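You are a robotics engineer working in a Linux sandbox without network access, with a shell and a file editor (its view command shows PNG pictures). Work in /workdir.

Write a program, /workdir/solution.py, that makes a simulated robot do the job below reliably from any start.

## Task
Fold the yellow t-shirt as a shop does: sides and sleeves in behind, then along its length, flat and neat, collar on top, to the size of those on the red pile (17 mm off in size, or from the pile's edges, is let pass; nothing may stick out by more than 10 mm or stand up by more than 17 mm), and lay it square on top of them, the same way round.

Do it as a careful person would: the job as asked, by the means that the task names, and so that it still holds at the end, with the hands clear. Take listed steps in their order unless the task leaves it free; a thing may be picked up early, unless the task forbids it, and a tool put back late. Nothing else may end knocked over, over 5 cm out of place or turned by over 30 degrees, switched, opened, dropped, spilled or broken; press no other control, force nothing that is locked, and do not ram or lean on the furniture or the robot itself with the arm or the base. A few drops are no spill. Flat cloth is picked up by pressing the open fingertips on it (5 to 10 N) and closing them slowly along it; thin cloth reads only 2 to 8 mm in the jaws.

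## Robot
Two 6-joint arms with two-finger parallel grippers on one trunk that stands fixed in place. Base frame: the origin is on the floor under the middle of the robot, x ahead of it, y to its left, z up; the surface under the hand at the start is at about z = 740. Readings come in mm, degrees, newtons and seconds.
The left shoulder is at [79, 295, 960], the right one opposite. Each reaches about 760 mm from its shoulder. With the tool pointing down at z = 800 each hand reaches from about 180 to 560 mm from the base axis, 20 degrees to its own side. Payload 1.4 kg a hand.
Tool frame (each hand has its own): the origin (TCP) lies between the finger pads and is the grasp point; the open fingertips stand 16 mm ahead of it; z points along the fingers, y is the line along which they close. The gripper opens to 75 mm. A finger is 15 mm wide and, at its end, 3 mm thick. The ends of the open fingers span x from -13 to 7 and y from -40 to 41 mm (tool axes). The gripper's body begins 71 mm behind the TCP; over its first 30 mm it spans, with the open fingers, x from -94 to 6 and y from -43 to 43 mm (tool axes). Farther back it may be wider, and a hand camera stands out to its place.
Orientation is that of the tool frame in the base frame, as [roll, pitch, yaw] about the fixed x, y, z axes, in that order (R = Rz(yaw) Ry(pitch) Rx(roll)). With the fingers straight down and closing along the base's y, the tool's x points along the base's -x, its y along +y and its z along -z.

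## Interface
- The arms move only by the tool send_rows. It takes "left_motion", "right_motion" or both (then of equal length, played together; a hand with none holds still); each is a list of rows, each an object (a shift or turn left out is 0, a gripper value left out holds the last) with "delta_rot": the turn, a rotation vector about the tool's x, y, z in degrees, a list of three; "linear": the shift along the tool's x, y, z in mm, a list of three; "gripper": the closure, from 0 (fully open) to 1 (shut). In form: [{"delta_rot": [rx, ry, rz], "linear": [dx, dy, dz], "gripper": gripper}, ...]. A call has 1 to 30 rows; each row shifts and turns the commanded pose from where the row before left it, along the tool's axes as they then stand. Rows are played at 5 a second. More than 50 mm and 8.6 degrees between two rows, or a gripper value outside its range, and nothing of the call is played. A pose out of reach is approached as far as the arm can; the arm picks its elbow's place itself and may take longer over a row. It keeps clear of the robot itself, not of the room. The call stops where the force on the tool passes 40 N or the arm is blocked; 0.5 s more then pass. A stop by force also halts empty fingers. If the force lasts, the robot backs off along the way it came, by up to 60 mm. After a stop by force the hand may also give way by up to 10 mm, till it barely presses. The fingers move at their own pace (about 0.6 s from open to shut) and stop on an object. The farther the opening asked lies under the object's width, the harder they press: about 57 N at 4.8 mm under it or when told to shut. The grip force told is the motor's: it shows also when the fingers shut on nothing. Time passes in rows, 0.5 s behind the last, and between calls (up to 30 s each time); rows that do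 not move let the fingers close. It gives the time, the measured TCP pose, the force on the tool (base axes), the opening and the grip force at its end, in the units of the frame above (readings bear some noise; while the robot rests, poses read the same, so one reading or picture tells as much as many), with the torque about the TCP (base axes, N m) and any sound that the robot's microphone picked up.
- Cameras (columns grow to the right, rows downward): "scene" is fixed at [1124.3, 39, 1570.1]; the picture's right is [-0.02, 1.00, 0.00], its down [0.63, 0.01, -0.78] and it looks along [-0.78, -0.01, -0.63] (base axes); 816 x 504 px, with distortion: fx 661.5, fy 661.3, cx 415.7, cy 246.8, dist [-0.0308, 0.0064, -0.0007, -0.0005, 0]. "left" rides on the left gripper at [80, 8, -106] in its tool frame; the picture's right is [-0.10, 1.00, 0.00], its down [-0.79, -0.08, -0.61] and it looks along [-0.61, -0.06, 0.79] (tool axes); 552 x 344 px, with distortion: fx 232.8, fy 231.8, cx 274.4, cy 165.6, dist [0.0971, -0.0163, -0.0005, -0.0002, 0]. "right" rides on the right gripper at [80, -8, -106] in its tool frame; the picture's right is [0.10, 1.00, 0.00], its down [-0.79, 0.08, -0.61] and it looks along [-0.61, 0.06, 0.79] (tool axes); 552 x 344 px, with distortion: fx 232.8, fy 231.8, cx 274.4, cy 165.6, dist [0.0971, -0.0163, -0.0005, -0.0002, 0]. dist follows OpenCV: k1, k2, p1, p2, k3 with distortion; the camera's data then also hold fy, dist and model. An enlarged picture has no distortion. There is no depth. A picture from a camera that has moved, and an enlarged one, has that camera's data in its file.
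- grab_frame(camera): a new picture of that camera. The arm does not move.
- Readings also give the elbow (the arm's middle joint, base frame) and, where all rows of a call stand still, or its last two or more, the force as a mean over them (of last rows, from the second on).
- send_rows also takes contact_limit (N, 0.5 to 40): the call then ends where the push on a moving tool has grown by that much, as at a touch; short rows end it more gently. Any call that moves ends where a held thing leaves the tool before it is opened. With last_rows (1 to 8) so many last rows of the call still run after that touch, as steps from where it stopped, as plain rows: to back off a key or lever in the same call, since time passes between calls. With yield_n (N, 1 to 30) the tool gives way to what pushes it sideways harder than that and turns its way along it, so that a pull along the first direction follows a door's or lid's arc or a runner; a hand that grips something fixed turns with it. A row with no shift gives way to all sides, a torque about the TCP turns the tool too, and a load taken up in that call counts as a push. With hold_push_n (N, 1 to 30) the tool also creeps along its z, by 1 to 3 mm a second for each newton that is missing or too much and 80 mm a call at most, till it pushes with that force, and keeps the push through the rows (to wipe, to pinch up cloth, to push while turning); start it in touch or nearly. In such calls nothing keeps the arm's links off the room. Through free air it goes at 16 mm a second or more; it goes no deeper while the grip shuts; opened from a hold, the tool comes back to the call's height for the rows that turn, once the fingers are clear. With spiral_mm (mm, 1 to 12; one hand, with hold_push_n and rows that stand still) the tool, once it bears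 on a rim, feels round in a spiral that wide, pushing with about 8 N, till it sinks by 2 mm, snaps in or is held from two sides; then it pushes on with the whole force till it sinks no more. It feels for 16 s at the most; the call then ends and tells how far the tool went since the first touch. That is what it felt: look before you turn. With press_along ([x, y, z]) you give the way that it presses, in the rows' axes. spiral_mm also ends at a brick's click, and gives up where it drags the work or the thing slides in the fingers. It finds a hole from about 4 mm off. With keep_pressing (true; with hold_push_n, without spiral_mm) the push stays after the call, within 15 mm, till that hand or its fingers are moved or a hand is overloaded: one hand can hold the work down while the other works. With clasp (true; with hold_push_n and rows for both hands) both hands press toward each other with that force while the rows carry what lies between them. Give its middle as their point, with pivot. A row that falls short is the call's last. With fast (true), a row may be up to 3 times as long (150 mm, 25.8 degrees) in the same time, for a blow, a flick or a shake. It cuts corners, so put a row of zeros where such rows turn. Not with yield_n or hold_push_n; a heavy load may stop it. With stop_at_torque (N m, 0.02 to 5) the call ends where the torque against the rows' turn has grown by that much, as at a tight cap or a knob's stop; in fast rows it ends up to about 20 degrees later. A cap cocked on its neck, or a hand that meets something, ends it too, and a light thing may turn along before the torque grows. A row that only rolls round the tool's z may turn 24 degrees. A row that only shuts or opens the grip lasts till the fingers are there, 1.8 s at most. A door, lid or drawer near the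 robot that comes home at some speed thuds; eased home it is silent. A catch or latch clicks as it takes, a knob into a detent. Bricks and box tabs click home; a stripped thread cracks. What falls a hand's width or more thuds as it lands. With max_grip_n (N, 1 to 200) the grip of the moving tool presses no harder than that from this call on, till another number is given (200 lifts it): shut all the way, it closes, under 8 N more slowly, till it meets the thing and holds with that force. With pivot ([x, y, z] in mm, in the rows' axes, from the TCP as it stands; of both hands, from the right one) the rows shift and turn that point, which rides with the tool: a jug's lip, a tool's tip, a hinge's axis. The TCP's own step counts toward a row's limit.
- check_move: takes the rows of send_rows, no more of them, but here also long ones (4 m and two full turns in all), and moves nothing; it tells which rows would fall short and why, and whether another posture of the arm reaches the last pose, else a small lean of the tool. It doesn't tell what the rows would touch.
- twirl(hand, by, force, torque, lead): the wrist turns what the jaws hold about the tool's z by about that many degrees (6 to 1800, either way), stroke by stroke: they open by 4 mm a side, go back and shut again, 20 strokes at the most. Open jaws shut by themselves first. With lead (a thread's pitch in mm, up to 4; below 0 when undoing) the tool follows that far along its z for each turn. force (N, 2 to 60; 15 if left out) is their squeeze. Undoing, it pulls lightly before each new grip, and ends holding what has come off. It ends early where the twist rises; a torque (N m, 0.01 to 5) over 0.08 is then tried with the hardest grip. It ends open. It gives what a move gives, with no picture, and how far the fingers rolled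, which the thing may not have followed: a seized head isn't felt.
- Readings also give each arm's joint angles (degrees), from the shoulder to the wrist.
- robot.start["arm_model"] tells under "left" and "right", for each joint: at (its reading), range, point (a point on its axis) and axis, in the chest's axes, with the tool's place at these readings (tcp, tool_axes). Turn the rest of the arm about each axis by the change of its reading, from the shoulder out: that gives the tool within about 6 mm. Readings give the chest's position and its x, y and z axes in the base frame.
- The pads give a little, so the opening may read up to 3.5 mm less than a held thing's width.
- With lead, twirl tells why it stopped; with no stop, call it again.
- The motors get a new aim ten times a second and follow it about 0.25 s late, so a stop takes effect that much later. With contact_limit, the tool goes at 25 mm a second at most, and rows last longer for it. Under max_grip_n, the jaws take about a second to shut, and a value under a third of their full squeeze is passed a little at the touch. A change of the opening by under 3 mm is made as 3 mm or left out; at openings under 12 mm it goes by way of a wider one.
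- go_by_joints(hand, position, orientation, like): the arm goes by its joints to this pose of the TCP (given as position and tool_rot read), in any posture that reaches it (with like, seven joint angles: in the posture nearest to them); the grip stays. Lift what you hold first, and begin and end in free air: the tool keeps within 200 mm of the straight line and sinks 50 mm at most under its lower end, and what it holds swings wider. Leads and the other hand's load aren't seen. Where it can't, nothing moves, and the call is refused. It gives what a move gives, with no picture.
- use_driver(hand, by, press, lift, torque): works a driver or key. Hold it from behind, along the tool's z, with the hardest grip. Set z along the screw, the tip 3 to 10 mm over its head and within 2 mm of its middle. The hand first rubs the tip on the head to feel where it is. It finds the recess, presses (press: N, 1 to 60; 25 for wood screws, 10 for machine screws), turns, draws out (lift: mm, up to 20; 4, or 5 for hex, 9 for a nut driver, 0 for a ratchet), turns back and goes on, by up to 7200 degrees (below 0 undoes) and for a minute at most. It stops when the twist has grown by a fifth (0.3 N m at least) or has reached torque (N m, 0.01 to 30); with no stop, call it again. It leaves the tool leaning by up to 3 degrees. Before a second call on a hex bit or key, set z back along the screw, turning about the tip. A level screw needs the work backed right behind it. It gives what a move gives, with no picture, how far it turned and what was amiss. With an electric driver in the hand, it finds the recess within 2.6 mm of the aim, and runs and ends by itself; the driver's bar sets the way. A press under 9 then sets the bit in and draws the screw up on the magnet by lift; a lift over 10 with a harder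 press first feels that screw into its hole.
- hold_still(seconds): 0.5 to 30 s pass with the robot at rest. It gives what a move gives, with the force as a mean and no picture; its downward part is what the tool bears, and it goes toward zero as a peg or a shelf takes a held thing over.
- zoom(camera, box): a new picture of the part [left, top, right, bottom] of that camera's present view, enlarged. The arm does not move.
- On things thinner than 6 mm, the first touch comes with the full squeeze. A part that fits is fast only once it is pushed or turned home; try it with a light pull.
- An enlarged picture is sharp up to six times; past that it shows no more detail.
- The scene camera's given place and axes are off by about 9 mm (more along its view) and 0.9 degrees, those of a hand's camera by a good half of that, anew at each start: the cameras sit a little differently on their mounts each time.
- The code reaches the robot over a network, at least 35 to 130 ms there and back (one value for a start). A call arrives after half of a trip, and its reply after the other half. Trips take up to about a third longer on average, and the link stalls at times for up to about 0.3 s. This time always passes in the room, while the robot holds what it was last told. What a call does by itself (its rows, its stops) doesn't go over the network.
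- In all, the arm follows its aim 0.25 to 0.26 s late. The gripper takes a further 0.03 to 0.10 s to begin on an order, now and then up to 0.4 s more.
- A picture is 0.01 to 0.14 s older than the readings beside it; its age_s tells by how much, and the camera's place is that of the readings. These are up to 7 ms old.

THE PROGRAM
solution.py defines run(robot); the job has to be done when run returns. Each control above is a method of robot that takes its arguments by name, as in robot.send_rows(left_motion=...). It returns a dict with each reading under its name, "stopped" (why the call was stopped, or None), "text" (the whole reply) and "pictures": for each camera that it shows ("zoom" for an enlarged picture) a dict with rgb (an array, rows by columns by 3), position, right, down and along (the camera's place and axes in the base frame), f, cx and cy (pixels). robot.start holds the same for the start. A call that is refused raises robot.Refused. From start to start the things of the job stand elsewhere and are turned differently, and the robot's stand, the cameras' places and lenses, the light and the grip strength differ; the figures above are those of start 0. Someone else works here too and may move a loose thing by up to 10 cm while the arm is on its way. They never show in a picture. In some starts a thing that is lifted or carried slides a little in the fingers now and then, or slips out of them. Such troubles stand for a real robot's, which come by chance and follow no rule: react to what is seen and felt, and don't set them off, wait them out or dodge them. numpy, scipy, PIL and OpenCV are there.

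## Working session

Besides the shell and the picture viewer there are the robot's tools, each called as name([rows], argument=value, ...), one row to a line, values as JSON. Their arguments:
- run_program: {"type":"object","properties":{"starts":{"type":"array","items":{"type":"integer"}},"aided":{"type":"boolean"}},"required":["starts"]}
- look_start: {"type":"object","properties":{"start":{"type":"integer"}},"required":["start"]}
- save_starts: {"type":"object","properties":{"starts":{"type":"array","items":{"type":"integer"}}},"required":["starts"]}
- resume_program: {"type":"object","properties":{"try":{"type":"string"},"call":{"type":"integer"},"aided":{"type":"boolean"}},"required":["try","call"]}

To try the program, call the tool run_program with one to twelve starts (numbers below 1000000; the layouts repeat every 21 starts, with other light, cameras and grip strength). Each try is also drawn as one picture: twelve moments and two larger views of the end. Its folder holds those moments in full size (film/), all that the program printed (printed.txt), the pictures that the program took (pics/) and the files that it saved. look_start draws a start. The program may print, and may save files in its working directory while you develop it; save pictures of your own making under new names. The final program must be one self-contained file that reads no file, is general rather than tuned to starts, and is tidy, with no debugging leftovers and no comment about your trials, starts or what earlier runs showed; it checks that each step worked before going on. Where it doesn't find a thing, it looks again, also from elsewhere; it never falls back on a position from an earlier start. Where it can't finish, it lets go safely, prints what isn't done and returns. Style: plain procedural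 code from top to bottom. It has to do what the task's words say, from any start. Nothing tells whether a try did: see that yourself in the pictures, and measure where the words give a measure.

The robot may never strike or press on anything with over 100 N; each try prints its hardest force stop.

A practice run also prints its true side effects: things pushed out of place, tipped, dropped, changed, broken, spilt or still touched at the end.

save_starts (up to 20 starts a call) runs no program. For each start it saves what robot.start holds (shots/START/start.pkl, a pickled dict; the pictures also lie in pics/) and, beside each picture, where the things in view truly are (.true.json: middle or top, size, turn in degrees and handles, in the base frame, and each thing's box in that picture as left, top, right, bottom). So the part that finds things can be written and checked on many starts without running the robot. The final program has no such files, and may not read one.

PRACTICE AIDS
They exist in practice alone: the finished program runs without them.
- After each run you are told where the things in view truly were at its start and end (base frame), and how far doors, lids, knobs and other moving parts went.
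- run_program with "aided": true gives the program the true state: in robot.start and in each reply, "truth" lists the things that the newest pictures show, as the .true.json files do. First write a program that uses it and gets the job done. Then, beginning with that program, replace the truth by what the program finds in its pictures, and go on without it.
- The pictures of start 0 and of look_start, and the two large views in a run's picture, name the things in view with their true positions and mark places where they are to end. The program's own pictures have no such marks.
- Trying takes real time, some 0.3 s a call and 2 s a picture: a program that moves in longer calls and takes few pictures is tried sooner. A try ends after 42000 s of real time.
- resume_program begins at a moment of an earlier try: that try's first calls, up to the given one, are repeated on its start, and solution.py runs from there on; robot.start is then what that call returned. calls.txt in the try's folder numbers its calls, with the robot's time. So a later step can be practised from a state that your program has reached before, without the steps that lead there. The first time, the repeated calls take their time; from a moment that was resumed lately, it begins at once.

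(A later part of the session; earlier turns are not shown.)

View /workdir/view/a.png

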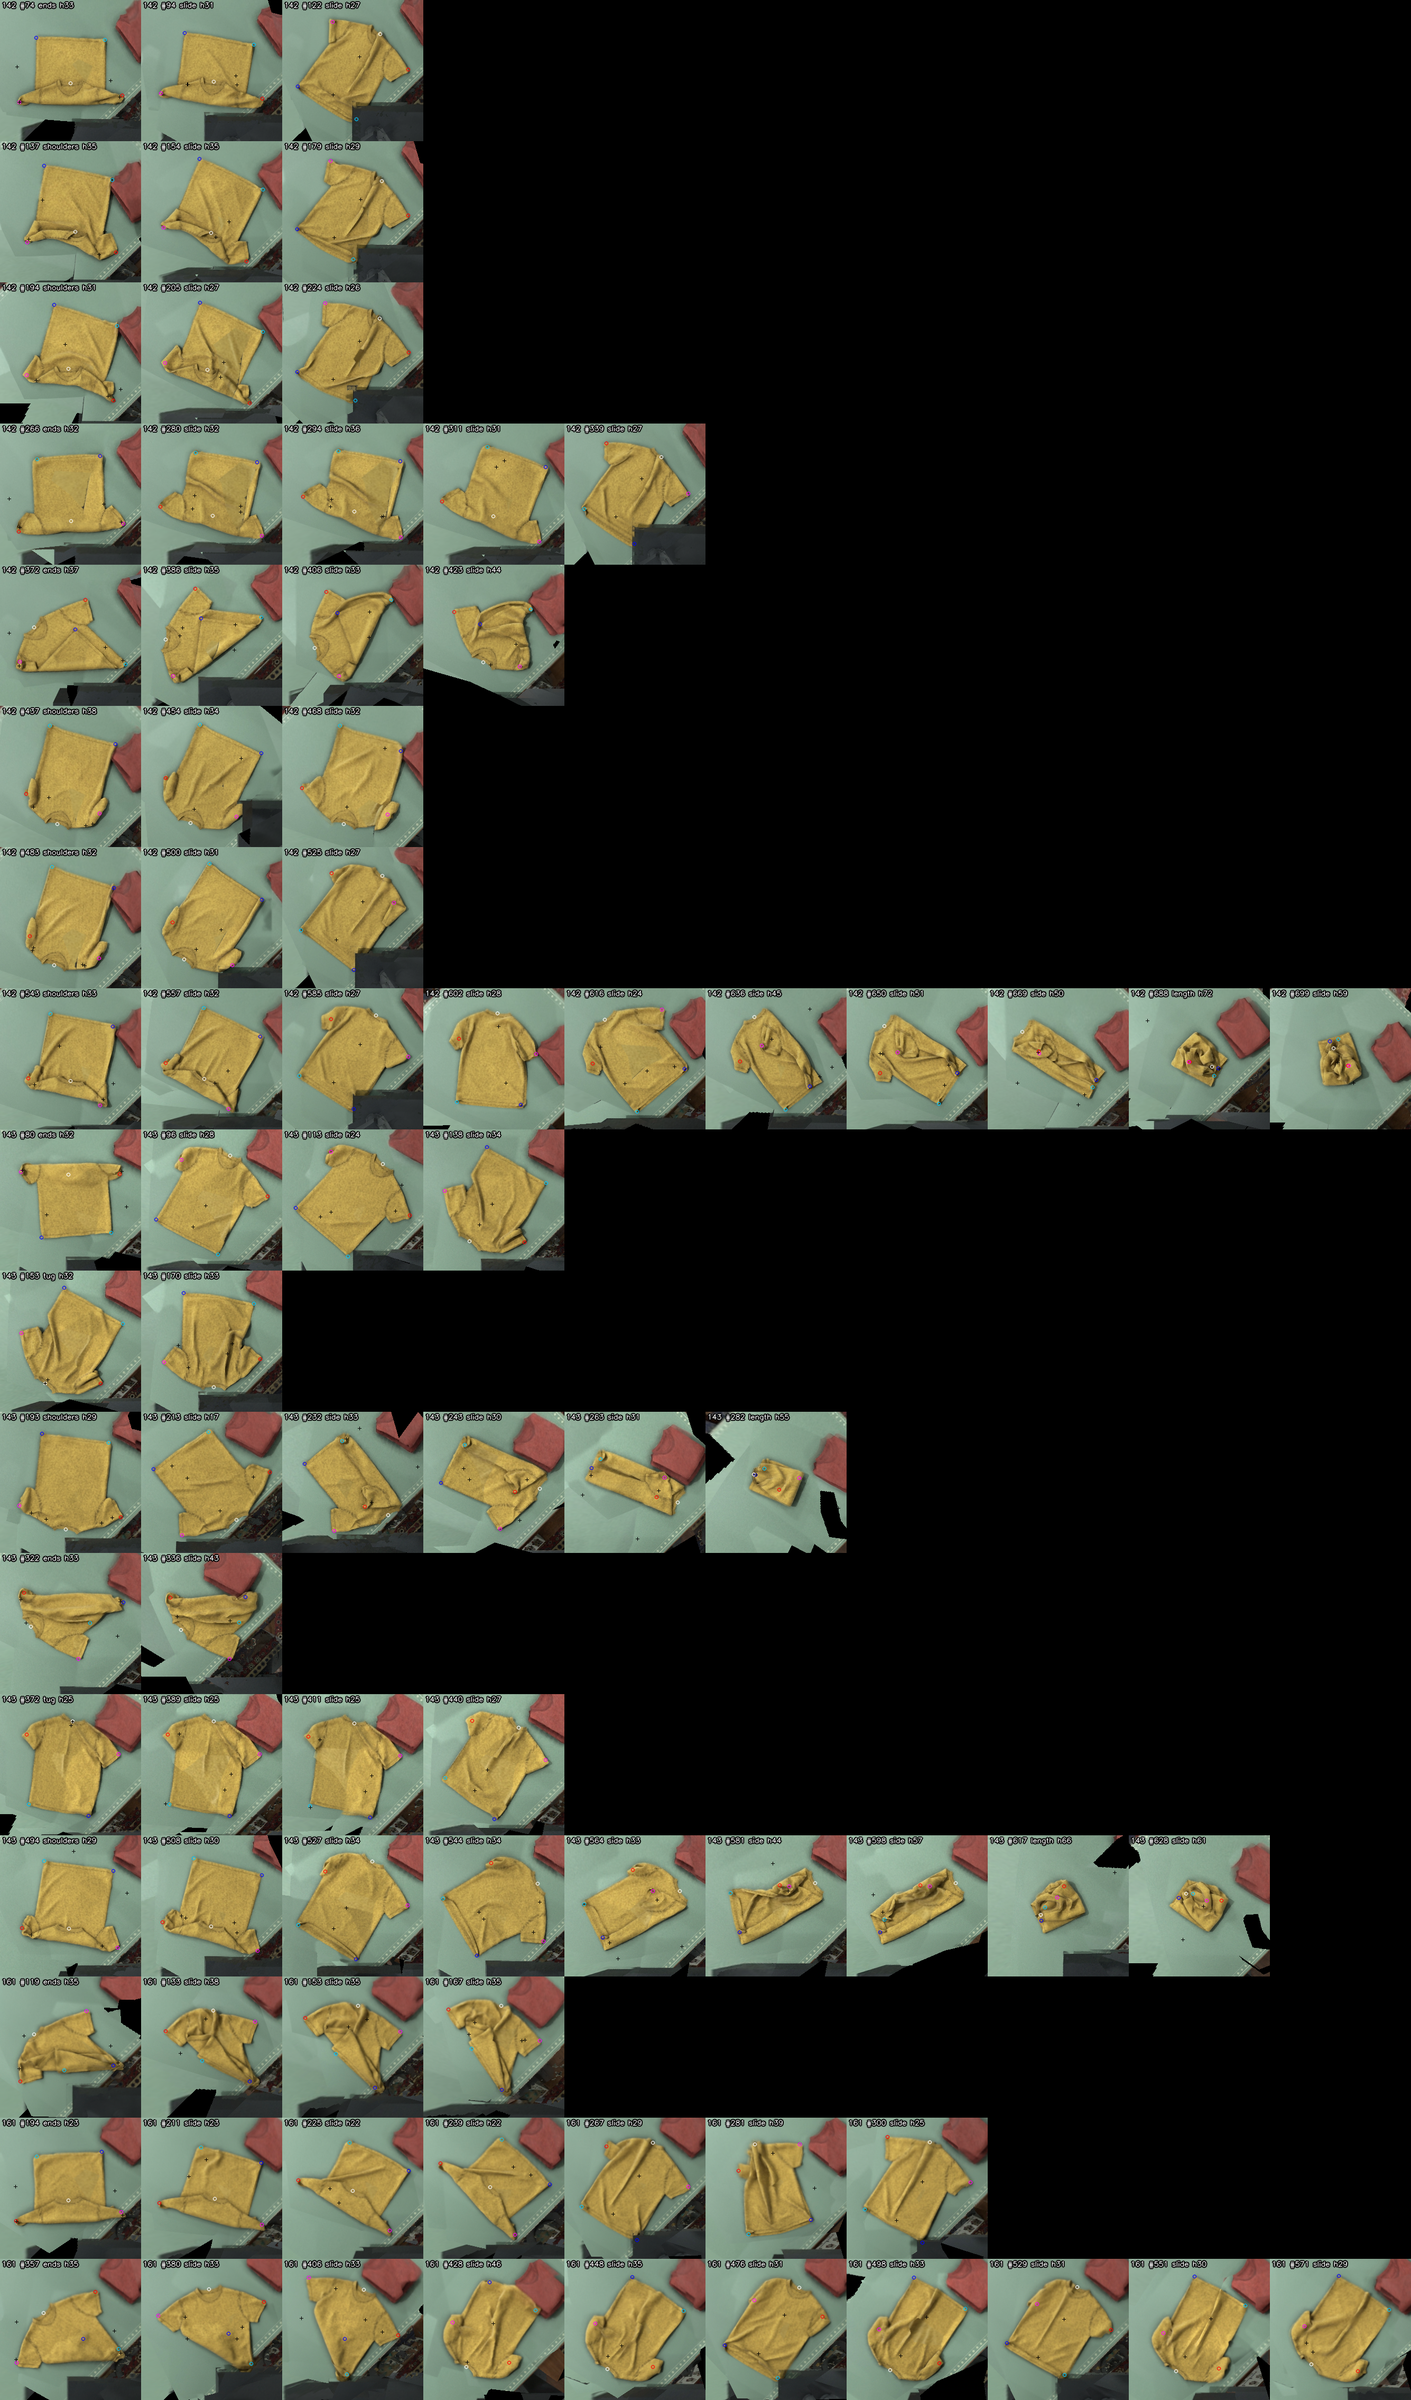

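```bash
cd /workdir/dev && cat parts/p4_spread.py; grep -h "FACE" ../runs/034_start*/printed.txt | grep WRONG; for s in 140 142 137; do echo $s; grep -h "FACE" ../runs/034_start$s/printed.txt; done
```

```text
# ---------------------------------------------------------------- spreading the shirt

LONGEST_HANG = 520.0
DRAWS = [(0, 0), (110, 0), (210, 0), (210, -20), (210, 20)]
DRAW_GRIP = np.array([[-45.0, 0]])                       # where cloth that has been laid is pressed to draw it on
WIDEST_GRIP = 124                                        # from the collar, along the shoulder
TUG_GRIPS = mirrored([-10, 80])                          # on the shoulders, beside the collar


def way_up(first, top, level, hang, count=6):
    """Places through which a hand lifts cloth till it hangs free above `top`, and the share of the way."""
    share = np.linspace(0, 1, count + 1)
    heights = first[2] + 30 + (level + hang + 15 - first[2] - 30) * (1 - (1 - share) ** 1.3)
    return np.vstack([first, at_height(first[:2] + (top - first[:2]) * share[:, None] ** 1.3, heights)]), np.r_[0, share]


def way_down(lay, level, hang, run):
    """Places through which a hand lays hanging cloth out behind it; it draws the cloth at first and ends steeply."""
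    share = np.array([0.87, 0.72, 0.56, 0.4, 0.26, 0.13, 0.05, 0])
    return at_height(lay[:2] - run * share[:, None] ** 1.35 * heading(lay[2]), level + 15 + hang * share)


def plan_draw_out(bot, grip, jaws, level):
    """The move that lifts the shirt at one grip and lays it out in a line, so that its lowest point trails."""
    lays = all_poses(bot)
    lying = [[-x, y] for x in (120, 300, 470) for y in (-90, 90)]
    lays = lays[lying_room(bot, placed(lays, lying)).min(1) > -60]
    tops = moved(lays, -LONGEST_HANG)[:, :2]
    common = ease(lying_room(bot, placed(lays, lying)), off_platform(tops) - 30) + length(tops - grip) / 1500
    for ends in ([[0, 0], [-410, 40]], [[0, 0], [-480, -40]]):
        common += np.min([pinching_cost(bot, hands, lays, ends, None) for hands in (HANDS, HANDS[::-1])], 0) / 2
    options = []
    for hand in HANDS:
        cost = common + ease(laying_room(bot, hand, lays[:, :2]), pinching_room(bot, hand, grip[None]),
                             lifting_room(bot, hand, at_height(tops, bot.table_z + LONGEST_HANG + 15)))
        options += [(cost[i], hand, lays[i], tops[i]) for i in best_few(lays, cost, 3)]
    for _, hand, lay, top in sorted(options, key=lambda option: option[0]):
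        track = np.vstack([way_up(at_height(grip, level), top, bot.table_z, LONGEST_HANG)[0],
                           way_down(lay, bot.table_z, LONGEST_HANG, LONGEST_HANG)])
        move = plan_move(bot, {hand: track}, {hand: jaws}, np.zeros(len(track)), (50, 1000))
        if move.strain < UNFIT - 3:
            move.kind, move.lay, move.lying = "line", lay, to_table(lay, lying + [[20, 0], [-LONGEST_HANG, 0]])
            move.speeds = np.r_[150, [480] * 6, [400] * 5, [260] * 3]
            return move


def swing_to(hands, apart, lays, side):
    """How far the line between two hands turns, without their crossing, from the bearing `apart` to its place in each lay."""
    ahead = 90 * SIDE[hands[0]]
    return wrap(lays[..., 2] + 90 * side - ahead) - wrap(apart - ahead)


def laying_cost(bot, hands, lays, side, cloth):
    """How hard it is for two hands to lay hanging cloth out, the first hand ending on this side (1 left) of each lay."""
    ends, tops = (dict(zip(hands, np.moveaxis(placed(lays, mirrored([x, side * cloth.span / 2])), 1, 0))) for x in (0, -cloth.run))
    cost = ease(pair_room(bot, ends), pair_room(bot, tops))
    for hand in hands:
        cost += ease(710 - length(ends[hand] - bot.arms[hand].root[:2]), off_platform(ends[hand]) - 40, off_pile(bot, ends[hand]) - 35,
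                     off_platform(tops[hand]) - 15,
                     lifting_room(bot, hand, at_height(tops[hand], bot.table_z + cloth.hang + 15)) + 10)
    return cost


def plan_lay(bot, hands, grips, jaws, lay, side, cloth):
    """The move that lifts cloth at two grips and lays it out."""
    apart = grips[0] - grips[1]
    swing = swing_to(hands, bearing(apart), lay, side)
    up, share = way_up(at_height(grips.mean(0), bot.table_z), moved(lay, -cloth.run)[:2], bot.table_z, cloth.hang)
    middles = np.vstack([up, way_down(lay, bot.table_z, cloth.hang, cloth.run)])
    share = np.r_[share, np.ones(len(middles) - len(share))]
    spans = length(apart) + (cloth.span - length(apart)) * share
    halves = at_height(heading(bearing(apart) + swing * share) * spans[:, None] / 2, 0)
    move = plan_move(bot, dict(zip(hands, (middles + halves, middles - halves))), dict(zip(hands, jaws)), swing * share,
                     cloth.slack, dict.fromkeys(hands, np.r_[cloth.comb * heading(lay[2]), 0]))
    move.speeds = np.r_[150, [min(cloth.hang + 60, 380)] * (len(middles) - 5), [200] * 3]
    return move


def drawn_on(lays, way, swing):
    """The poses of cloth, laid at these poses, that is drawn on so far at an angle to its axis; it turns as a trailer does."""
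    return moved(moved(lays, 0, 0, swing), way, 0, -swing * np.exp(-way / 250))


def lay_options(bot, grips, cloth, lying, wanted, way, swing):
    """The most promising lays after which the cloth is drawn on like this: the cost, the hands, the side and the lay of each.

    Till it is drawn on, its end may lie on the pile or hang a little over the table's rim.
    """
    lays = all_poses(bot)
    trail = placed(lays, np.vstack([lying, mirrored([-cloth.run, 120])]))
    rooms = np.minimum(table_room(bot, trail) + 110, off_platform(trail) + 20) if way else lying_room(bot, trail)
    lays, common = lays[rooms.min(1) > -50], ease(rooms[rooms.min(1) > -50])
    rests = drawn_on(lays, way, swing)
    if way:
        track = np.hstack([placed(poses, DRAW_GRIP) for poses in (lays, rests)])
        common += (4 + way / 60 + abs(swing) / 6 + ease(lying_room(bot, placed(rests, lying)))
                   + np.min([ease(pinching_room(bot, hand, track) - 15) for hand in HANDS], 0))
    options = []
    for side, hands in itertools.product((1, -1), (HANDS, HANDS[::-1])):
        cost = (common + laying_cost(bot, hands, lays, side, cloth) + pinching_cost(bot, hands, np.zeros((1, 3)), grips, None)
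                + 0.5 * (swing_to(hands, bearing(grips[0] - grips[1]), lays, side) / 120) ** 2)
        fair = np.flatnonzero(cost < cost.min() + 18)
        cost = cost[fair] + wanted(rests[fair], side)
        options += [(cost[i], hands, side, lays[fair[i]]) for i in best_few(lays[fair], cost, 4)]
    return sorted(options, key=lambda option: option[0])[:8]


def pinching_strain(bot, grips, jaws):
    return plan_draw(bot, grips, grips, bot.table_z, jaws, 0).strain


def plan_spread(bot, kind, grips, jaws, cloth, lying, wanted):
    """The best move that lifts the shirt at two grips, stretches it and lays it out behind the hands; None if there is none.

    `lying` are points of the cloth in the frame of a lay.
    `wanted(lays, side)` gives the further cost of each lay in which the first grip ends on that side (1 left).
    Where the hands have little room in common, one of them then draws the cloth on.
    """
    if pinching_strain(bot, grips, jaws[0]) > UNFIT - 3:
        return None
    best = None
    for way, swing in cloth.draws:
        if best and best.cost < 12:
            break
        for cost, hands, side, lay in lay_options(bot, grips, cloth, lying, wanted, way, swing):
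            if best and best.cost < cost + 1.5:
                break
            move = plan_lay(bot, hands, grips, jaws, lay, side, cloth)
            move.kind, move.side, move.cost, move.lay = kind, side, cost + move.strain / 3, drawn_on(lay, way, swing)
            move.lying = to_table(move.lay, lying)
            if way:
                poses = np.array([drawn_on(lay, gone, swing) for gone in np.linspace(0, way, 6)])
                move.then = plan_slide(bot, poses, [((hand,), DRAW_GRIP, 0) for hand in HANDS])
                move.cost += move.then.cost / 2
            if move.strain < UNFIT - 3 and move.cost < (best.cost if best else np.inf):
                best = move
    return best


def regrip_cost(bot, poses, grips, jaws=None):
    return np.min([pinching_cost(bot, hands, poses, grips, jaws) for hands in (HANDS, HANDS[::-1])], 0)


def plan_by_ends(bot, shirt, kind, ends, regrips):
    """Spread the shirt by two tips that lie far apart; it should then be easy to pinch at each pair of `regrips`."""
    grips, jaws = zip(*(grip_at_tip(shirt, end) for end in ends))
    cloth = SimpleNamespace(span=max(length(grips[0] - grips[1]) + 30, 450), hang=320, run=335, slack=(50, 70), comb=0, draws=DRAWS[:1])
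    lying = np.vstack([mirrored(point) for point in ((10, 250), (10, 80), (-160, 200), (-160, 70), (-310, 140), (-310, 40))])

    def wanted(lays, side):
        return np.mean([np.minimum(regrip_cost(bot, lays, pair), 20) for pair in regrips], 0)

    return plan_spread(bot, kind, np.array(grips), jaws, cloth, lying, wanted)


def plan_from_line(bot, shirt, lay):
    """Spread a shirt that was laid in a line by its two ends; if one is a cuff, the shoulders come to trail."""
    along = from_table(lay, shirt.outline)[:, 0]
    ends = [tip_near(shirt, shirt.outline[i], 25) for i in (along.argmax(), along.argmin())]
    regrips = [np.multiply(pair, [1, side]) for pair in ([[-175, 165], [-280, -90]], [[-15, 205], [-230, 40]]) for side in (1, -1)]
    return np.ptp(along) > 360 and plan_by_ends(bot, shirt, "ends", ends, regrips)


def plan_from_ends(bot, shirt, lay):
    """Spread a shirt that was laid by two ends anew, by the tip that trailed and by one of them.

    A notch between that tip and the nearer end is an armpit, so that the tip and the farther end are cuffs. Else it is the hem.
    """
    (x, y), blunt = from_table(lay, shirt.outline).T, 100 * cloth_around(shirt, 40)
    tips = [np.argmax(y + 0.3 * x - blunt), np.argmin(x + 1.5 * blunt), np.argmax(0.3 * x - y - blunt)]
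    edges = [np.roll(shirt.outline, -first, 0)[:(last - first) % len(x) + 1] for first, last in zip(tips, tips[1:])]
    short, long = sorted(edges, key=lambda edge: length(edge[-1] - edge[0]))
    if from_table(np.r_[short[0], bearing(short[-1] - short[0])], short)[:, 1].mean() > 6:
        return plan_by_ends(bot, shirt, "cuffs", long[[0, -1]], [mirrored([-290, 130])])
    hem = hem_between(*short[[0, -1]])
    return hem is not None and plan_by_hem(bot, hem, hem_grips(shirt, hem), None)


def shoulder_grips(shirt, pose, farthest):
    """Two places just inside the shoulders, as far from the collar as both run on unfolded."""
    steps, facing = np.arange(7, farthest // 4 + 3), outward(shirt.outline, 4)
    runs = [(length(shirt.outline - to_table(pose, [0, side * 53])).argmin() + side * steps) % len(facing) for side in (1, -1)]
    unfolded = np.all([np.abs(side * wrap(facing[run] - pose[2]) - 33) < 32 for side, run in zip((1, -1), runs)], 0)
    last = max(np.cumprod(unfolded).sum() - 3, 0)
    return np.array([shirt.outline[run[last]] - 14 * heading(facing[run[last]]) for run in runs])


def hem_grips(shirt, pose):
    return to_table(pose, grips_near(shirt, pose, mirrored(HEM_CORNER), 13))


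def plan_by_shoulders(bot, pose, grips, face_up):
    """Lay the shirt out flat by grips on its shoulders, if possible face down and where it is easily folded."""
    distance = length(from_table(pose, grips) - mirrored([-13, 47])).mean()
    x, y = -14 - 0.42 * distance, 50 + 0.9 * distance
    dev_say("shoulders at", x, y, from_table(pose, grips))  #DEV
    cloth = SimpleNamespace(span=max(2 * y, length(grips[0] - grips[1])) + 8, hang=SHIRT_LENGTH + x, run=SHIRT_LENGTH + x + 45,
                            slack=(35, 30), comb=25, draws=DRAWS)

    def wanted(lays, side):
        if face_up != (side < 0):
            return 20 + regrip_cost(bot, lays, mirrored([0, 125]), 0)
        if face_up:
            return regrip_cost(bot, lays, mirrored(HEM_CORNER - [x - 13, 30])) + 0.3 * np.minimum(folding_cost(bot, moved(lays, -x)), 20)
        return folding_cost(bot, moved(lays, -x)) + 0.3 * np.minimum(regrip_cost(bot, lays, TUG_GRIPS - [x - 10, 0]), 10)

    move = plan_spread(bot, "shoulders", grips, [pose[2]] * 2, cloth, LYING - [x, 0], wanted)
    if move:
        move.neck, move.face_up = moved(move.lay, -x)[:2], face_up != (move.side < 0)
    return move


def plan_by_hem(bot, pose, grips, face_up):
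    """Lay the shirt out by grips at the corners of its hem: face down if its face is known, and with the shoulders in reach."""
    apart = length(grips[0] - grips[1])
    cloth = SimpleNamespace(span=np.clip(290, apart + 10, apart + 70), hang=415, run=450, slack=(45, 45), comb=25, draws=DRAWS)
    lying = np.vstack([mirrored(point) for point in ((15, 155), (15, 50), (-130, 160), (-130, 50), (-270, 220), (-270, 70), (-350, 170), (-420, 60))])

    def wanted(lays, side):
        if face_up != (side > 0):
            return regrip_cost(bot, lays, mirrored([-370, 125]), 0) + (8 if face_up is None else 20)
        folding = folding_cost(bot, moved(lays, -417, 0, 180))
        return np.minimum(regrip_cost(bot, lays, mirrored([-360, 155]), 0) + 0.1 * np.minimum(folding, 20), 0.7 * folding + 6)

    move = plan_spread(bot, "hem", grips, [pose[2]] * 2, cloth, lying, wanted)
    if move:
        move.neck, move.face_up = moved(move.lay, -415)[:2], None if face_up is None else face_up != (move.side > 0)
    return move


def plan_tug(bot, shirt, yoke):
    """The short pull at the collar that draws a ridge out of the yoke of a shirt whose body lies flat; else None."""
    pose = flat_pose(bot, shirt, yoke, HEM_RIM, 0)
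    if pose is None or off_box(from_table(pose, yoke[:2]), np.array([-70, -40]), np.array([-7, 40])) > 0:
        return None
    for points in (TUG_GRIPS, TUG_GRIPS.mean(0)[None]):
        grips = grips_near(shirt, yoke, points, 11)
        ends = to_table(pose, grips + [8, from_table(pose, yoke[:2])[1] / 2])
        move = plan_draw(bot, to_table(yoke, grips), ends, bot.table_z - 3, yoke[2], 0)
        move.kind, move.opening, move.lying, move.neck, move.face_up = "tug", 30.0, to_table(pose, LYING), pose[:2], False
        dev_say("tug? strain %.1f" % move.strain, from_table(pose, yoke[:2]))  #DEV
        if move.strain < 4 * EASY:
            return move


def plan_line(bot, shirt, last):
    """The move that draws the shirt out by a cuff, or else by the sharpest tip that a hand can reach."""
    out_of_reach = np.maximum(25 - np.max([pinching_room(bot, hand, shirt.outline) for hand in HANDS], 0), 0)
    cost = cloth_around(shirt, 40) + out_of_reach / 40
    if last and last.kind == "line":
        cost += 0.001 * from_table(last.lay, shirt.outline)[:, 0]
    else:
        cuff = to_table(match_rim(shirt, CUFF_RIM)[0], HALF_SHIRT[5:7])
        cost += 0.004 * length(shirt.outline[:, None] - cuff).min(1)
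    for _ in range(5):
        tip = shirt.outline[cost.argmin()]
        grip, jaws = grip_at_tip(shirt, tip)
        move = plan_draw_out(bot, grip, jaws, bot.pile.top if off_pile(bot, grip) < -10 else bot.table_z)
        if move:
            return move
        cost += (length(shirt.outline - tip) < 50) + out_of_reach / 50


def plan_off_pile(bot, shirt):
    """The move that takes the shirt off the pile, if most of it lies there; else None."""
    if np.mean(off_pile(bot, shirt.points) < 0) < 0.6:
        return None
    rim = np.maximum(off_pile(bot, shirt.points), map_value(shirt.distance, shirt.points))
    distance = np.min([length(shirt.points - bot.arms[hand].root[:2]) for hand in HANDS], 0)
    cost = 5 * np.maximum(rim + 35, 0) + 3 * np.maximum(distance - 630, 0) + length(from_table(bot.pile.pose, shirt.points) - [100, 90])
    return plan_draw_out(bot, shirt.points[cost.argmin()], bot.pile.pose[2], bot.pile.top)


def flat_pose(bot, shirt, pose, part, leeway):
    """The pose of a shirt near the given one if this part of its body and shoulders lies flat, as far as it is on the table; else None."""
    part = part & ((table_room(bot, to_table(pose, SHIRT_RIM)) > 5) | HEM_RIM)
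    pose, _ = match_rim(shirt, BODY_RIM & part, pose[2] + np.arange(-36, 37, 3.0))
    gaps = rim_gaps(shirt, pose)[0]
    dev_say("flat?", pose, "gaps body %.0f yoke %.0f" % (gaps[part & BODY_RIM].max(), gaps[part & (RIM_X > -30)].max(initial=-99)))  #DEV
    return pose if gaps[part & (BODY_RIM | (RIM_X > -30))].max() < 15 + leeway else None


def sleeve_tip(shirt, pose, side):
    """The middle of the outermost part of a sleeve, in the shirt's frame."""
    x, y = from_table(pose, shirt.points).T * [[1], [side]]
    reach = np.max(y, where=x > -270, initial=0)
    return np.array([np.mean(x[(x > -270) & (y > reach - 35)]), side * reach])


def sleeves_reach(shirt, pose):
    """How far from the shirt's axis the shorter of its sleeves ends."""
    return min(side * sleeve_tip(shirt, pose, side)[1] for side in (1, -1))


def ready_pose(bot, shirt, yoke, leeway):
    """The pose of a shirt, with its neck at `yoke`, that lies flat enough to be folded; else None."""
    pose = flat_pose(bot, shirt, yoke, True, leeway)
    if pose is None or length(pose[:2] - yoke[:2]) > 22 + leeway:
        return None
    dev_say("sleeves", [sleeve_tip(shirt, pose, side) for side in (1, -1)], "neck", from_table(pose, yoke[:2]))  #DEV
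    return pose if sleeves_reach(shirt, pose) > 192 - 2 * leeway else None


def plan_sleeves(bot, shirt, yoke, pose, times):
    """One more lay by the shoulders, of which there were so many, if a sleeve of the flat shirt lies doubled and that is easy; else None.

    A doubled sleeve swings out when the shirt is folded along its length.
    """
    if sleeves_reach(shirt, pose) < 214 - 5 * times and times < 4:
        grips = shoulder_grips(shirt, yoke, WIDEST_GRIP)
        move = length(grips[0] - grips[1]) > 240 and plan_by_shoulders(bot, yoke, grips, False)
        dev_say("sleeves again?", length(grips[0] - grips[1]), move and move.cost)  #DEV
        if move and move.cost < 17:
            return move


def plan_reach(bot, shirt, pose, grips, face_up):
    """The slide that brings two grips well within reach of the hands, if they aren't; else None. The shirt lies at this pose."""
    def strain_at(goal):
        return pinching_strain(bot, to_table(goal, own) - [12, 0], goal[2]) / 2

    own = from_table(pose, grips)
    move = (pinching_strain(bot, grips, pose[2]) > UNFIT - 3
            and plan_way(bot, shirt, pose, lambda poses: regrip_cost(bot, poses, own, 0), strain_at, UNFIT / 2))
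    dev_say("reach?", move and move.cost)  #DEV
    if move:
        move.lay, move.neck, move.face_up = move.goal, move.goal[:2], face_up
        move.lying = to_table(move.goal, from_table(pose, shirt.outline[::20]))
        return move


def plan_next_lay(bot, shirt, yoke, hem, face_up, moves):
    """The better of the lays by the shoulders and by the hem after these kinds of moves, or a slide that makes way for one."""
    def price(move):
        again = moves[-1:] == [move.kind] and bool(move.face_up) == bool(face_up)
        return move.cost + {"shoulders": 0, "hem": 3, "slide": 22}[move.kind] + 8 * again

    holds = []
    if yoke is not None and moves.count("shoulders") < 3:
        holds.append((plan_by_shoulders, yoke, shoulder_grips(shirt, yoke, 80 if face_up else WIDEST_GRIP)))
    if hem is not None and moves.count("hem") < 3 and [kind for kind in moves if kind not in ("slide", "tug")][-2:] != ["hem"] * 2:
        holds.append((plan_by_hem, hem, hem_grips(shirt, hem)))
    options = list(filter(None, (plan(bot, pose, grips, face_up) for plan, pose, grips in holds)))
    dev_say("lays", [(move.kind, round(price(move))) for move in options])  #DEV
    if min(map(price, options), default=np.inf) > 26 and moves[-3:] != ["slide"] * 3:
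        options += filter(None, (plan_reach(bot, shirt, pose, grips, face_up) for _, pose, grips in holds))
    return min(options, default=None, key=price)


def spread(bot):
    """Work on the shirt till it lies flat and face down; gives it and its pose. One that is partly folded is first drawn out in a line."""
    shirt, last, moves = find_shirt(bot, None, 8), None, []
    while time_left(bot) > ROUND / 3:
        move, kind = plan_off_pile(bot, shirt), last and last.kind
        if not move and len(shirt.points) * CELL ** 2 > (65000 if last or moves else 120000):
            yoke, hem, face_up = find_yoke(shirt, last and last.neck), find_hem(shirt), last and last.face_up
            if yoke is None and hem is not None and table_room(bot, hem[:2]) < 10 and has_chest(shirt, hem):
                yoke = hem
            if yoke is not None:
                face_up = shows_front(bot, shirt, yoke, bot.table_z + 3)
            if yoke is not None and not face_up:
                move = moves.count("tug") < 3 and moves[-2:] != ["tug"] * 2 and plan_tug(bot, shirt, yoke)
                pose = None if move else ready_pose(bot, shirt, yoke, 1.5 * max(len(moves) - 4, 0))
                if pose is not None:
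                    move = plan_sleeves(bot, shirt, yoke, pose, moves.count("shoulders"))
                    if not move:
                        return shirt, pose
            if hem is None and kind in ("shoulders", "cuffs", "slide"):
                hem = trailing_hem(shirt, last.lay)
            move = move or plan_next_lay(bot, shirt, yoke, hem, face_up, moves)
        if not move and kind in ("line", "ends"):
            move = (plan_from_line if kind == "line" else plan_from_ends)(bot, shirt, last.lay)
        move = move or plan_line(bot, shirt, last)
        if not move:
            raise GiveUp("the shirt is not spread out: no hand can lift it")
        last = move if (slide if move.kind == "slide" else carry_out)(bot, move) else None
        if last and last.then:
            slide(bot, last.then)
        moves = [] if move.kind == "line" else moves + [move.kind]
        shirt = find_shirt(bot, move.lying if last else np.vstack([move.lying, shirt.outline[::20]]))
    raise GiveUp("the shirt is not spread out")
FACE truly up score 0.007 WRONG ('neck', array([-10.3,   5.3]))
FACE truly down score 0.035 WRONG ('neck', array([-20.4,  -5.2]))
FACE truly up score 0.003 WRONG ('neck', array([-9.5,  2.9]))
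FACE truly up score 0.002 WRONG ('neck', array([-16.2,   1.7]))
FACE truly up score 0.011 WRONG ('neck', array([-12.1,  12.9]))
FACE truly up score 0.007 WRONG ('neck', array([-13.1,  16.7]))
FACE truly up score 0.011 WRONG ('neck', array([ -0.5, -13.3]))
FACE truly up score 0.008 WRONG ('neck', array([ -9.8, -58.9]))
FACE truly up score 0.003 WRONG ('neck', array([-9.4,  2.9]))
FACE truly up score 0.008 WRONG ('neck', array([-10.4,  -0.4]))
140
FACE truly up score 0.026  ('neck', array([-9.5,  5.8]))
FACE truly down score 0.008  ('neck', array([-7.5,  3.3]))
FACE truly up score 0.003 WRONG ('neck', array([-9.5,  2.9]))
FACE truly up score 0.002 WRONG ('neck', array([-16.2,   1.7]))
FACE truly up score 0.037  ('neck', array([-5.2, -0.3]))
FACE truly up score 0.033  ('neck', array([-5.4,  1.5]))
FACE truly up score 0.045  ('neck', array([-5.1,  0.2]))
FACE truly down score 0.004  ('neck', array([-3.9,  2.9]))
FACE truly up score 0.032  ('neck', array([-6.2,  7.7]))
FACE truly up score 0.011 WRONG ('neck', array([-12.1,  12.9]))
FACE truly up score 0.007 WRONG ('neck', array([-13.1,  16.7]))
FACE truly up score 0.011 WRONG ('neck', array([ -0.5, -13.3]))
FACE truly up score 0.045  ('neck', array([-10.4,   1.5]))
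FACE truly up score 0.049  ('neck', array([-13.1,  -0.4]))
FACE truly down score 0.009  ('neck', array([-10.1,   0.3]))
142
FACE truly up score 0.008 WRONG ('neck', array([ -9.8, -58.9]))
FACE truly up score 0.003 WRONG ('neck', array([-9.4,  2.9]))
FACE truly up score 0.008 WRONG ('neck', array([-10.4,  -0.4]))
FACE truly up score 0.022  ('neck', array([-8.9,  3.2]))
FACE truly up score 0.023  ('neck', array([-8.3,  1.4]))
FACE truly up score 0.032  ('neck', array([1.7, 2.7]))
FACE truly up score 0.020  ('neck', array([-5.5,  1.2]))
FACE truly up score 0.056  ('neck', array([-3.4, -7.4]))
FACE truly up score 0.035  ('neck', array([-8.6,  3.5]))
FACE truly up score 0.048  ('neck', array([-1. , -6.8]))
FACE truly up score 0.051  ('neck', array([-6.4, -3.4]))
FACE truly up score 0.037  ('neck', array([ 1.1, -4.1]))
FACE truly down score 0.008  ('neck', array([-7.4, -7.1]))
FACE truly down score 0.007  ('neck', array([-5.5, -1.3]))
FACE truly down score 0.008  ('neck', array([-9.1,  6.9]))
137
FACE truly up score 0.007 WRONG ('neck', array([-10.3,   5.3]))
FACE truly up score 0.045  ('neck', array([-7.1,  3.3]))
FACE truly down score 0.007  ('neck', array([-14.5,  -5.6]))
FACE truly down score 0.007  ('neck', array([-12.9,  -5.6]))
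FACE truly down score 0.003  ('neck', array([-16.3,   3.8]))
FACE truly down score 0.035 WRONG ('neck', array([-20.4,  -5.2]))
```

```bash
cd /workdir/dev && cat parts/p2z_shape.py; cat t_face5.py | head -60
```

```text
# ---------------------------------------------------------------- the shirt's shape

PILE_HEIGHT = 42.0
USUAL_PACK = np.array([225.0, 186])                      # how large such a shirt looks when folded; it steadies the measure
# One half of the flat shirt's outline in its own frame: x toward the collar, from the collar's top.
SHIRT_LENGTH, HALF_WIDTH = 430.0, 155.0
HALF_SHIRT = np.array([[-16.0, 0], [-12, 30], [0, 53], [-38, 134], [-72, 190], [-109, 243], [-189, 201], [-173, 157],
                       [-SHIRT_LENGTH, HALF_WIDTH], [-SHIRT_LENGTH, 0]])
CUFF, HEM_CORNER = HALF_SHIRT[5:7].mean(0), HALF_SHIRT[8]
SHIRT_CORNERS = np.vstack([HALF_SHIRT, HALF_SHIRT[-2::-1] * [1, -1]])
SHIRT_RIM = np.vstack([between(a, b, length(b - a) / 7) for a, b in zip(SHIRT_CORNERS, SHIRT_CORNERS[1:])])
RIM_X, RIM_Y = SHIRT_RIM.T
LYING = np.vstack([mirrored(point) for point in (*HALF_SHIRT[[2, 3, 5, 8]], (-230, 205), (-330, HALF_WIDTH), (-SHIRT_LENGTH, 50),
                                                 (-140, 70), (-290, 50))])
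TOP_RIM = RIM_X > -200
YOKE_RIM = RIM_X > -50
HEM_RIM = RIM_X < -270
BODY_RIM = (RIM_X < -235) | (RIM_X > -22)
CUFF_RIM = (SHIRT_RIM @ [-0.47, 0.88] > 238) & TOP_RIM


def outward(outline, reach):
    """Bearings of a counter-clockwise outline's outer side."""
    return bearing(np.roll(outline, -reach, 0) - np.roll(outline, reach, 0)) - 90


def rim_gaps(shirt, pose):
    """For each point of the flat shirt's rim: how far outside the cloth it lies, and how well on the outline (0 to 1)."""
    places = to_table(pose, SHIRT_RIM)
    nearest = cKDTree(shirt.outline).query(places)[1]
    skew = wrap(outward(shirt.outline, 3)[nearest] - outward(SHIRT_RIM, 2) - pose[2])
    gaps = map_value(shirt.distance, places)
    return gaps, np.exp(-(gaps / 9) ** 2 - (skew / 30) ** 2)


def settle_pose(shirt, pose, points):
    return least_squares(lambda p: map_value(shirt.distance, to_table(p, points)), pose, loss="cauchy", f_scale=4,
                         x_scale=[1, 1, 0.3], max_nfev=25).x


def match_rim(shirt, part, angles=np.arange(0, 360, 3.0)):
    """The pose in which a part of the flat shirt's rim lies best on the outline, and the share of it that does."""
    outline, bearings = shirt.outline[::2], outward(shirt.outline, 3)[::2]
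    points, middle = SHIRT_RIM[part], SHIRT_RIM[part].mean(0)
    corner = outline.mean(0) - 600
    peaks = []
    for angle in angles:
        seen, model = np.nonzero(np.abs(wrap(bearings[:, None] - outward(SHIRT_RIM, 2)[part] - angle)) < 20)
        middles = outline[seen] - to_table(np.array([0, 0, angle]), points[model] - middle)
        votes = np.bincount(np.clip((middles - corner) / 6, 0, 199).astype(int) @ [200, 1], minlength=40000)
        votes = cv2.GaussianBlur(votes.reshape(200, 200).astype(np.float32), (0, 0), 1.1)
        place = corner + 6 * (np.array(np.unravel_index(votes.argmax(), votes.shape)) + 0.5)
        peaks.append((votes.max(), moved(np.r_[place, angle], *-middle)))
    heights = np.array([height for height, _ in peaks])
    summits = np.flatnonzero(heights == ndimage.maximum_filter1d(heights, 7, mode="wrap"))
    poses = [settle_pose(shirt, peaks[i][1], points) for i in summits[np.argsort(-heights[summits])[:5]]]
    shares = [rim_gaps(shirt, pose)[1][part].mean() for pose in poses]
    return poses[np.argmax(shares)], max(shares)


def has_chest(shirt, pose):
    """Whether there is cloth where a shirt at this pose has its chest."""
    points = np.mgrid[-130:-45:10, -90:90:10].reshape(2, -1).T
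    return (map_value(shirt.distance, to_table(pose, points)) < 0).mean() > 0.85


def find_neck(shirt):
    """The stretch of the outline that is most like a notch between two sloping shoulders: its misfit and the shirt's pose by it."""
    steps = np.arange(-28, 29)
    stretches = shirt.outline[(np.arange(len(shirt.outline))[:, None] + steps) % len(shirt.outline)]
    found = []
    for half in range(10, 16):
        right, left = stretches[:, 28 - half], stretches[:, 28 + half]
        across, width = unit(left - right), length(left - right)[:, None] / 2
        x, y = (((stretches - (left + right)[:, None] / 2) * axis[:, None]).sum(-1) for axis in (across[:, ::-1] * [1, -1], across))
        shapes = np.stack([(np.abs(steps) < half) * (1 - (y / width) ** 2), (steps < -half) * (-y - width), (steps > half) * (y - width)], -1)
        sizes = np.clip(-(shapes * x[..., None]).sum(1) / ((shapes ** 2).sum(1) + 1e-9), [9, 0.3, 0.3], [24, 1, 1])
        misses = (x + (shapes * sizes[:, None]).sum(-1)) * np.where(np.abs(steps) <= half + 2, 1, 0.35)
        misfit = np.sqrt((misses ** 2).mean(1)) + np.abs(width[:, 0] - 50) / 25
        best = misfit.argmin()
        found.append((misfit[best], np.r_[(left[best] + right[best]) / 2, bearing(across[best]) - 90]))
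    return min(found, key=lambda neck: neck[0])


def find_yoke(shirt, expected):
    """The shirt's pose by its neck and shoulders, or None; less is asked of them near a place where they are expected."""
    misfit, pose = find_neck(shirt)
    dev_say("neck? %.2f" % misfit, pose)  #DEV
    if misfit > (2.6 if expected is not None and length(pose[:2] - expected) < 90 else 1.65):
        pose, share = max((match_rim(shirt, TOP_RIM & (side * RIM_Y > -90)) for side in (1, -1)), key=lambda match: match[1])
        dev_say("one side? %.2f" % share, pose)  #DEV
        if share < 0.66:
            return None
    return pose if has_chest(shirt, pose) else None


def find_hem(shirt):
    """The shirt's pose by its hem with both sides, or else with one; None if the outline shows neither."""
    pose, share = match_rim(shirt, HEM_RIM)
    dev_say("hem? %.2f" % share, pose)  #DEV
    if share > 0.7:
        return pose
    pose, share = max((match_rim(shirt, (RIM_X < -425) | ((RIM_X < -300) & (side * RIM_Y > 0))) for side in (1, -1)),
                      key=lambda match: match[1])
    dev_say("hem, one side? %.2f" % share, pose)  #DEV
    return pose if share > 0.83 else None


def hem_between(left, right):
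    """The pose of a shirt with the corners of its hem at these places; None if they are too near or too far apart for that."""
    if 190 < length(right - left) < 340:
        return moved(np.r_[(left + right) / 2, bearing(right - left) + 90], SHIRT_LENGTH)


def trailing_hem(shirt, lay):
    """The pose of a shirt that was laid with its collar ahead, by the two corners that trailed; None if there are no such."""
    (x, y), blunt = from_table(lay, shirt.outline).T, 100 * cloth_around(shirt, 40)
    corners = [np.argmin(x - 0.6 * side * y + blunt) for side in (1, -1)]
    return hem_between(*shirt.outline[corners]) if x[corners].max() < -200 else None


def cloth_around(shirt, radius):
    """For each point of the outline, the share of a disk round it that is cloth: a quarter at a square corner."""
    counts = cKDTree(shirt.points).query_ball_point(shirt.outline, radius, return_length=True)
    return counts * CELL ** 2 / (np.pi * radius ** 2)


def tip_near(shirt, place, reach):
    """The sharpest point of the outline near a place on it."""
    distance = length(shirt.outline - place)
    return shirt.outline[np.argmin(np.where(distance < reach, cloth_around(shirt, 40), 1) + 0.001 * distance)]


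def grip_at_tip(shirt, tip):
    """Where to pinch a tip of the outline, and the bearing along which the jaws should close."""
    inward = unit(shirt.points[length(shirt.points - tip) < 40].mean(0) - tip)
    return tip + 18 * inward, bearing(inward)


def grips_near(shirt, pose, points, inset):
    """The points nearest to the given ones that lie so far inside the cloth, all in the frame of a pose."""
    inside = from_table(pose, shirt.points[map_value(shirt.distance, shirt.points) < -inset])
    return inside[cKDTree(inside).query(points)[1]]


def measure_folded(shape, angle):
    """A folded shirt with its collar toward about this bearing: the pose of its middle, and its length and width."""
    pose, clear = np.r_[shape.points.mean(0), angle], off_platform(shape.outline) > 8
    for _ in range(4):
        x, y = from_table(pose, shape.outline).T
        facing = wrap(outward(shape.outline, 4) - pose[2])
        along = clear & (x > x.min() + 25) & (x < x.max() - 45)
        left, right = along & (np.abs(facing - 90) < 40), along & (np.abs(facing + 90) < 40)
        bottom = clear & (np.abs(facing) > 140) & (x < x.min() + 45)
        if min(left.sum(), right.sum(), bottom.sum()) < 5:
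            raise Spoilt("the folded shirt has no clear edges")
        slopes = [np.polyfit(x[side], y[side], 1)[0] for side in (left, right)]
        low, high = np.array([np.median(x[bottom]), np.median(y[right])]), np.array([x.max(), np.median(y[left])])
        pose = moved(pose, *(low + high) / 2, np.degrees(np.arctan(np.mean(slopes))))
    return pose, high - low


def whole_thickness(bot, seen, colour, level):
    """The shape of a folded shirt that lies on a level, with all that its views show at any height of it."""
    shape = shape_of(np.any([seen.patch] + [colour_map(bot, seen.views, colour, level + z) for z in (1, 23)], 0))
    shape.views = [view for view in seen.views if view.camera in HANDS]
    return shape


def seams_ahead(bot, pile, pose):
    """How much of dark seams, as at a neckline, the top of the pile shows in the front half of a pose."""
    grid = at_height(to_table(pose, np.moveaxis(np.mgrid[5:80, -65:66], 0, -1)), bot.table_z + PILE_HEIGHT).astype(np.float32)
    seams = [0.0]
    for view in pile.views:
        red = cv2.erode(seen_at(bot, view, view.masks, grid)[..., 2], disk(12)) > 127
        level = cv2.GaussianBlur(np.log(seen_at(bot, view, view.rgb, grid).sum(-1, dtype=np.float32) + 4), (0, 0), 2)
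        seams += list(cv2.morphologyEx(level, cv2.MORPH_BLACKHAT, disk(10))[red])
    return np.mean(np.square(seams))


def find_pile(bot):
    """Find the top shirt of the red pile: its pose, with x toward its collar, and its size."""
    near = bot.pile and to_table(bot.pile.pose, corners_of(bot.pile.size + 40))
    pile = whole_thickness(bot, find_patch(bot, 2, bot.table_z + 33, near, "red pile"), 2, bot.table_z + PILE_HEIGHT / 2)
    centre, size, angle = cv2.minAreaRect(pile.outline.astype(np.float32))
    angle = max(angle + 90 * (size[1] > size[0]) + np.array([0, 180]), key=lambda angle: seams_ahead(bot, pile, np.r_[centre, angle]))
    pose, size = measure_folded(pile, wrap(angle))
    sizes = (bot.pile.sizes if bot.pile else []) + [size]
    bot.pile = SimpleNamespace(pose=pose, sizes=sizes, size=(np.median(sizes, 0) + USUAL_PACK) / 2, top=bot.table_z + PILE_HEIGHT)
    dev_pile(bot)  #DEV


def find_shirt(bot, near=None, height=3):
    if time_left(bot) < 0:
        raise GiveUp("the shirt does not lie folded and tidy on the pile, and the time is up")
    shirt = find_patch(bot, 1, bot.table_z + height, near, "yellow shirt")
    dev_look(bot, shirt, height)  #DEV
    return shirt


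def close_up(bot, grid):
    """The brightness of a grid of points in space, from an enlarged picture by the hand that sees them best."""
    samples = grid[::14, ::15].reshape(-1, 3)
    postures = {hand: np.vstack([joints_now(bot, hand), bot.lookouts[hand]]) for hand in HANDS}
    quality = {hand: sight_quality(bot, hand, postures[hand], samples).min(1) + 0.15 * (np.arange(len(postures[hand])) == 0)
               for hand in HANDS}
    hand = max(HANDS, key=lambda hand: quality[hand].max())
    if quality[hand].argmax() > 0:
        travel(bot, {hand: postures[hand][quality[hand].argmax()]})
        regain_aim(bot)
    view = snap(bot, hand)
    settle_view(bot, view)
    place, axes = camera_pose(bot, view)
    pixels = pixels_of(view.lens, (samples - place) @ axes)
    box = np.clip(np.r_[pixels.min(0) - 4, pixels.max(0) + 4], [0, 0, 20, 20], [531, 323, 551, 343])
    picture = bot.robot.zoom(camera=hand, box=box.astype(int).tolist())["pictures"]["zoom"]
    pixels = pixels_of({key: picture[key] for key in ("f", "cx", "cy")}, (grid - place) @ axes @ view.told[1].T @ told_pose(picture)[1])
    light = cv2.GaussianBlur(picture["rgb"][..., :2].mean(-1, dtype=np.float32), (0, 0), 0.8)
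    return cv2.remap(light, pixels.astype(np.float32), None, cv2.INTER_LINEAR, borderMode=cv2.BORDER_REPLICATE)


def shows_front(bot, shirt, pose, level, folded=False):
    """Whether the front of the shirt is on top: its deep neckline shows as two dark arcs well inside the outline.

    On a flat shirt the arcs have to run on unbroken, which tells them from creases. On a folded one they may be bent or lie aside.
    """
    grid = to_table(pose, np.moveaxis(np.mgrid[25:-116:-1, -90:91], 0, -1))
    picture = close_up(bot, at_height(grid, level))
    blur, aside, faintest = (0.8, 45, 0.03) if folded else (1.3, 15, 0.012)
    light = np.log(cv2.GaussianBlur(picture, (0, 0), blur) + 4)
    seams = np.minimum(cv2.morphologyEx(light, cv2.MORPH_BLACKHAT, disk(4)), 0.15) * (map_value(shirt.distance, grid) < -19)
    depth, bend, middle, y = np.meshgrid(np.arange(45, 90.0), np.arange(0.008, 0.02, 0.002), np.arange(-aside, aside + 1, 3), np.arange(-30, 31, 2))
    arcs = np.array([ndimage.map_coordinates(seams, [25 + depth - inner - tighter * bend * y ** 2, 90 + middle + y], order=1)
                     for inner, tighter in ((0, 1), (13, 1.25))])
    darkness = (arcs.mean(-1) if folded else np.percentile(arcs, 35, -1)).min(0).max()
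    dev_face(bot, pose, picture, darkness, faintest)  #DEV
    return darkness > faintest
exec(open('t_face4.py').read().split("F=np.array")[0].replace("not in('pats'","in('pats'"))
for k in K: print(k['run'],k['n'],k['face'],'%.3f %.4f %.4f'%(k['score'],score(k,q=35,blur=1.3,aside=45),score(k,q=35,blur=1.3,aside=45,half=22,lo=40)))
```

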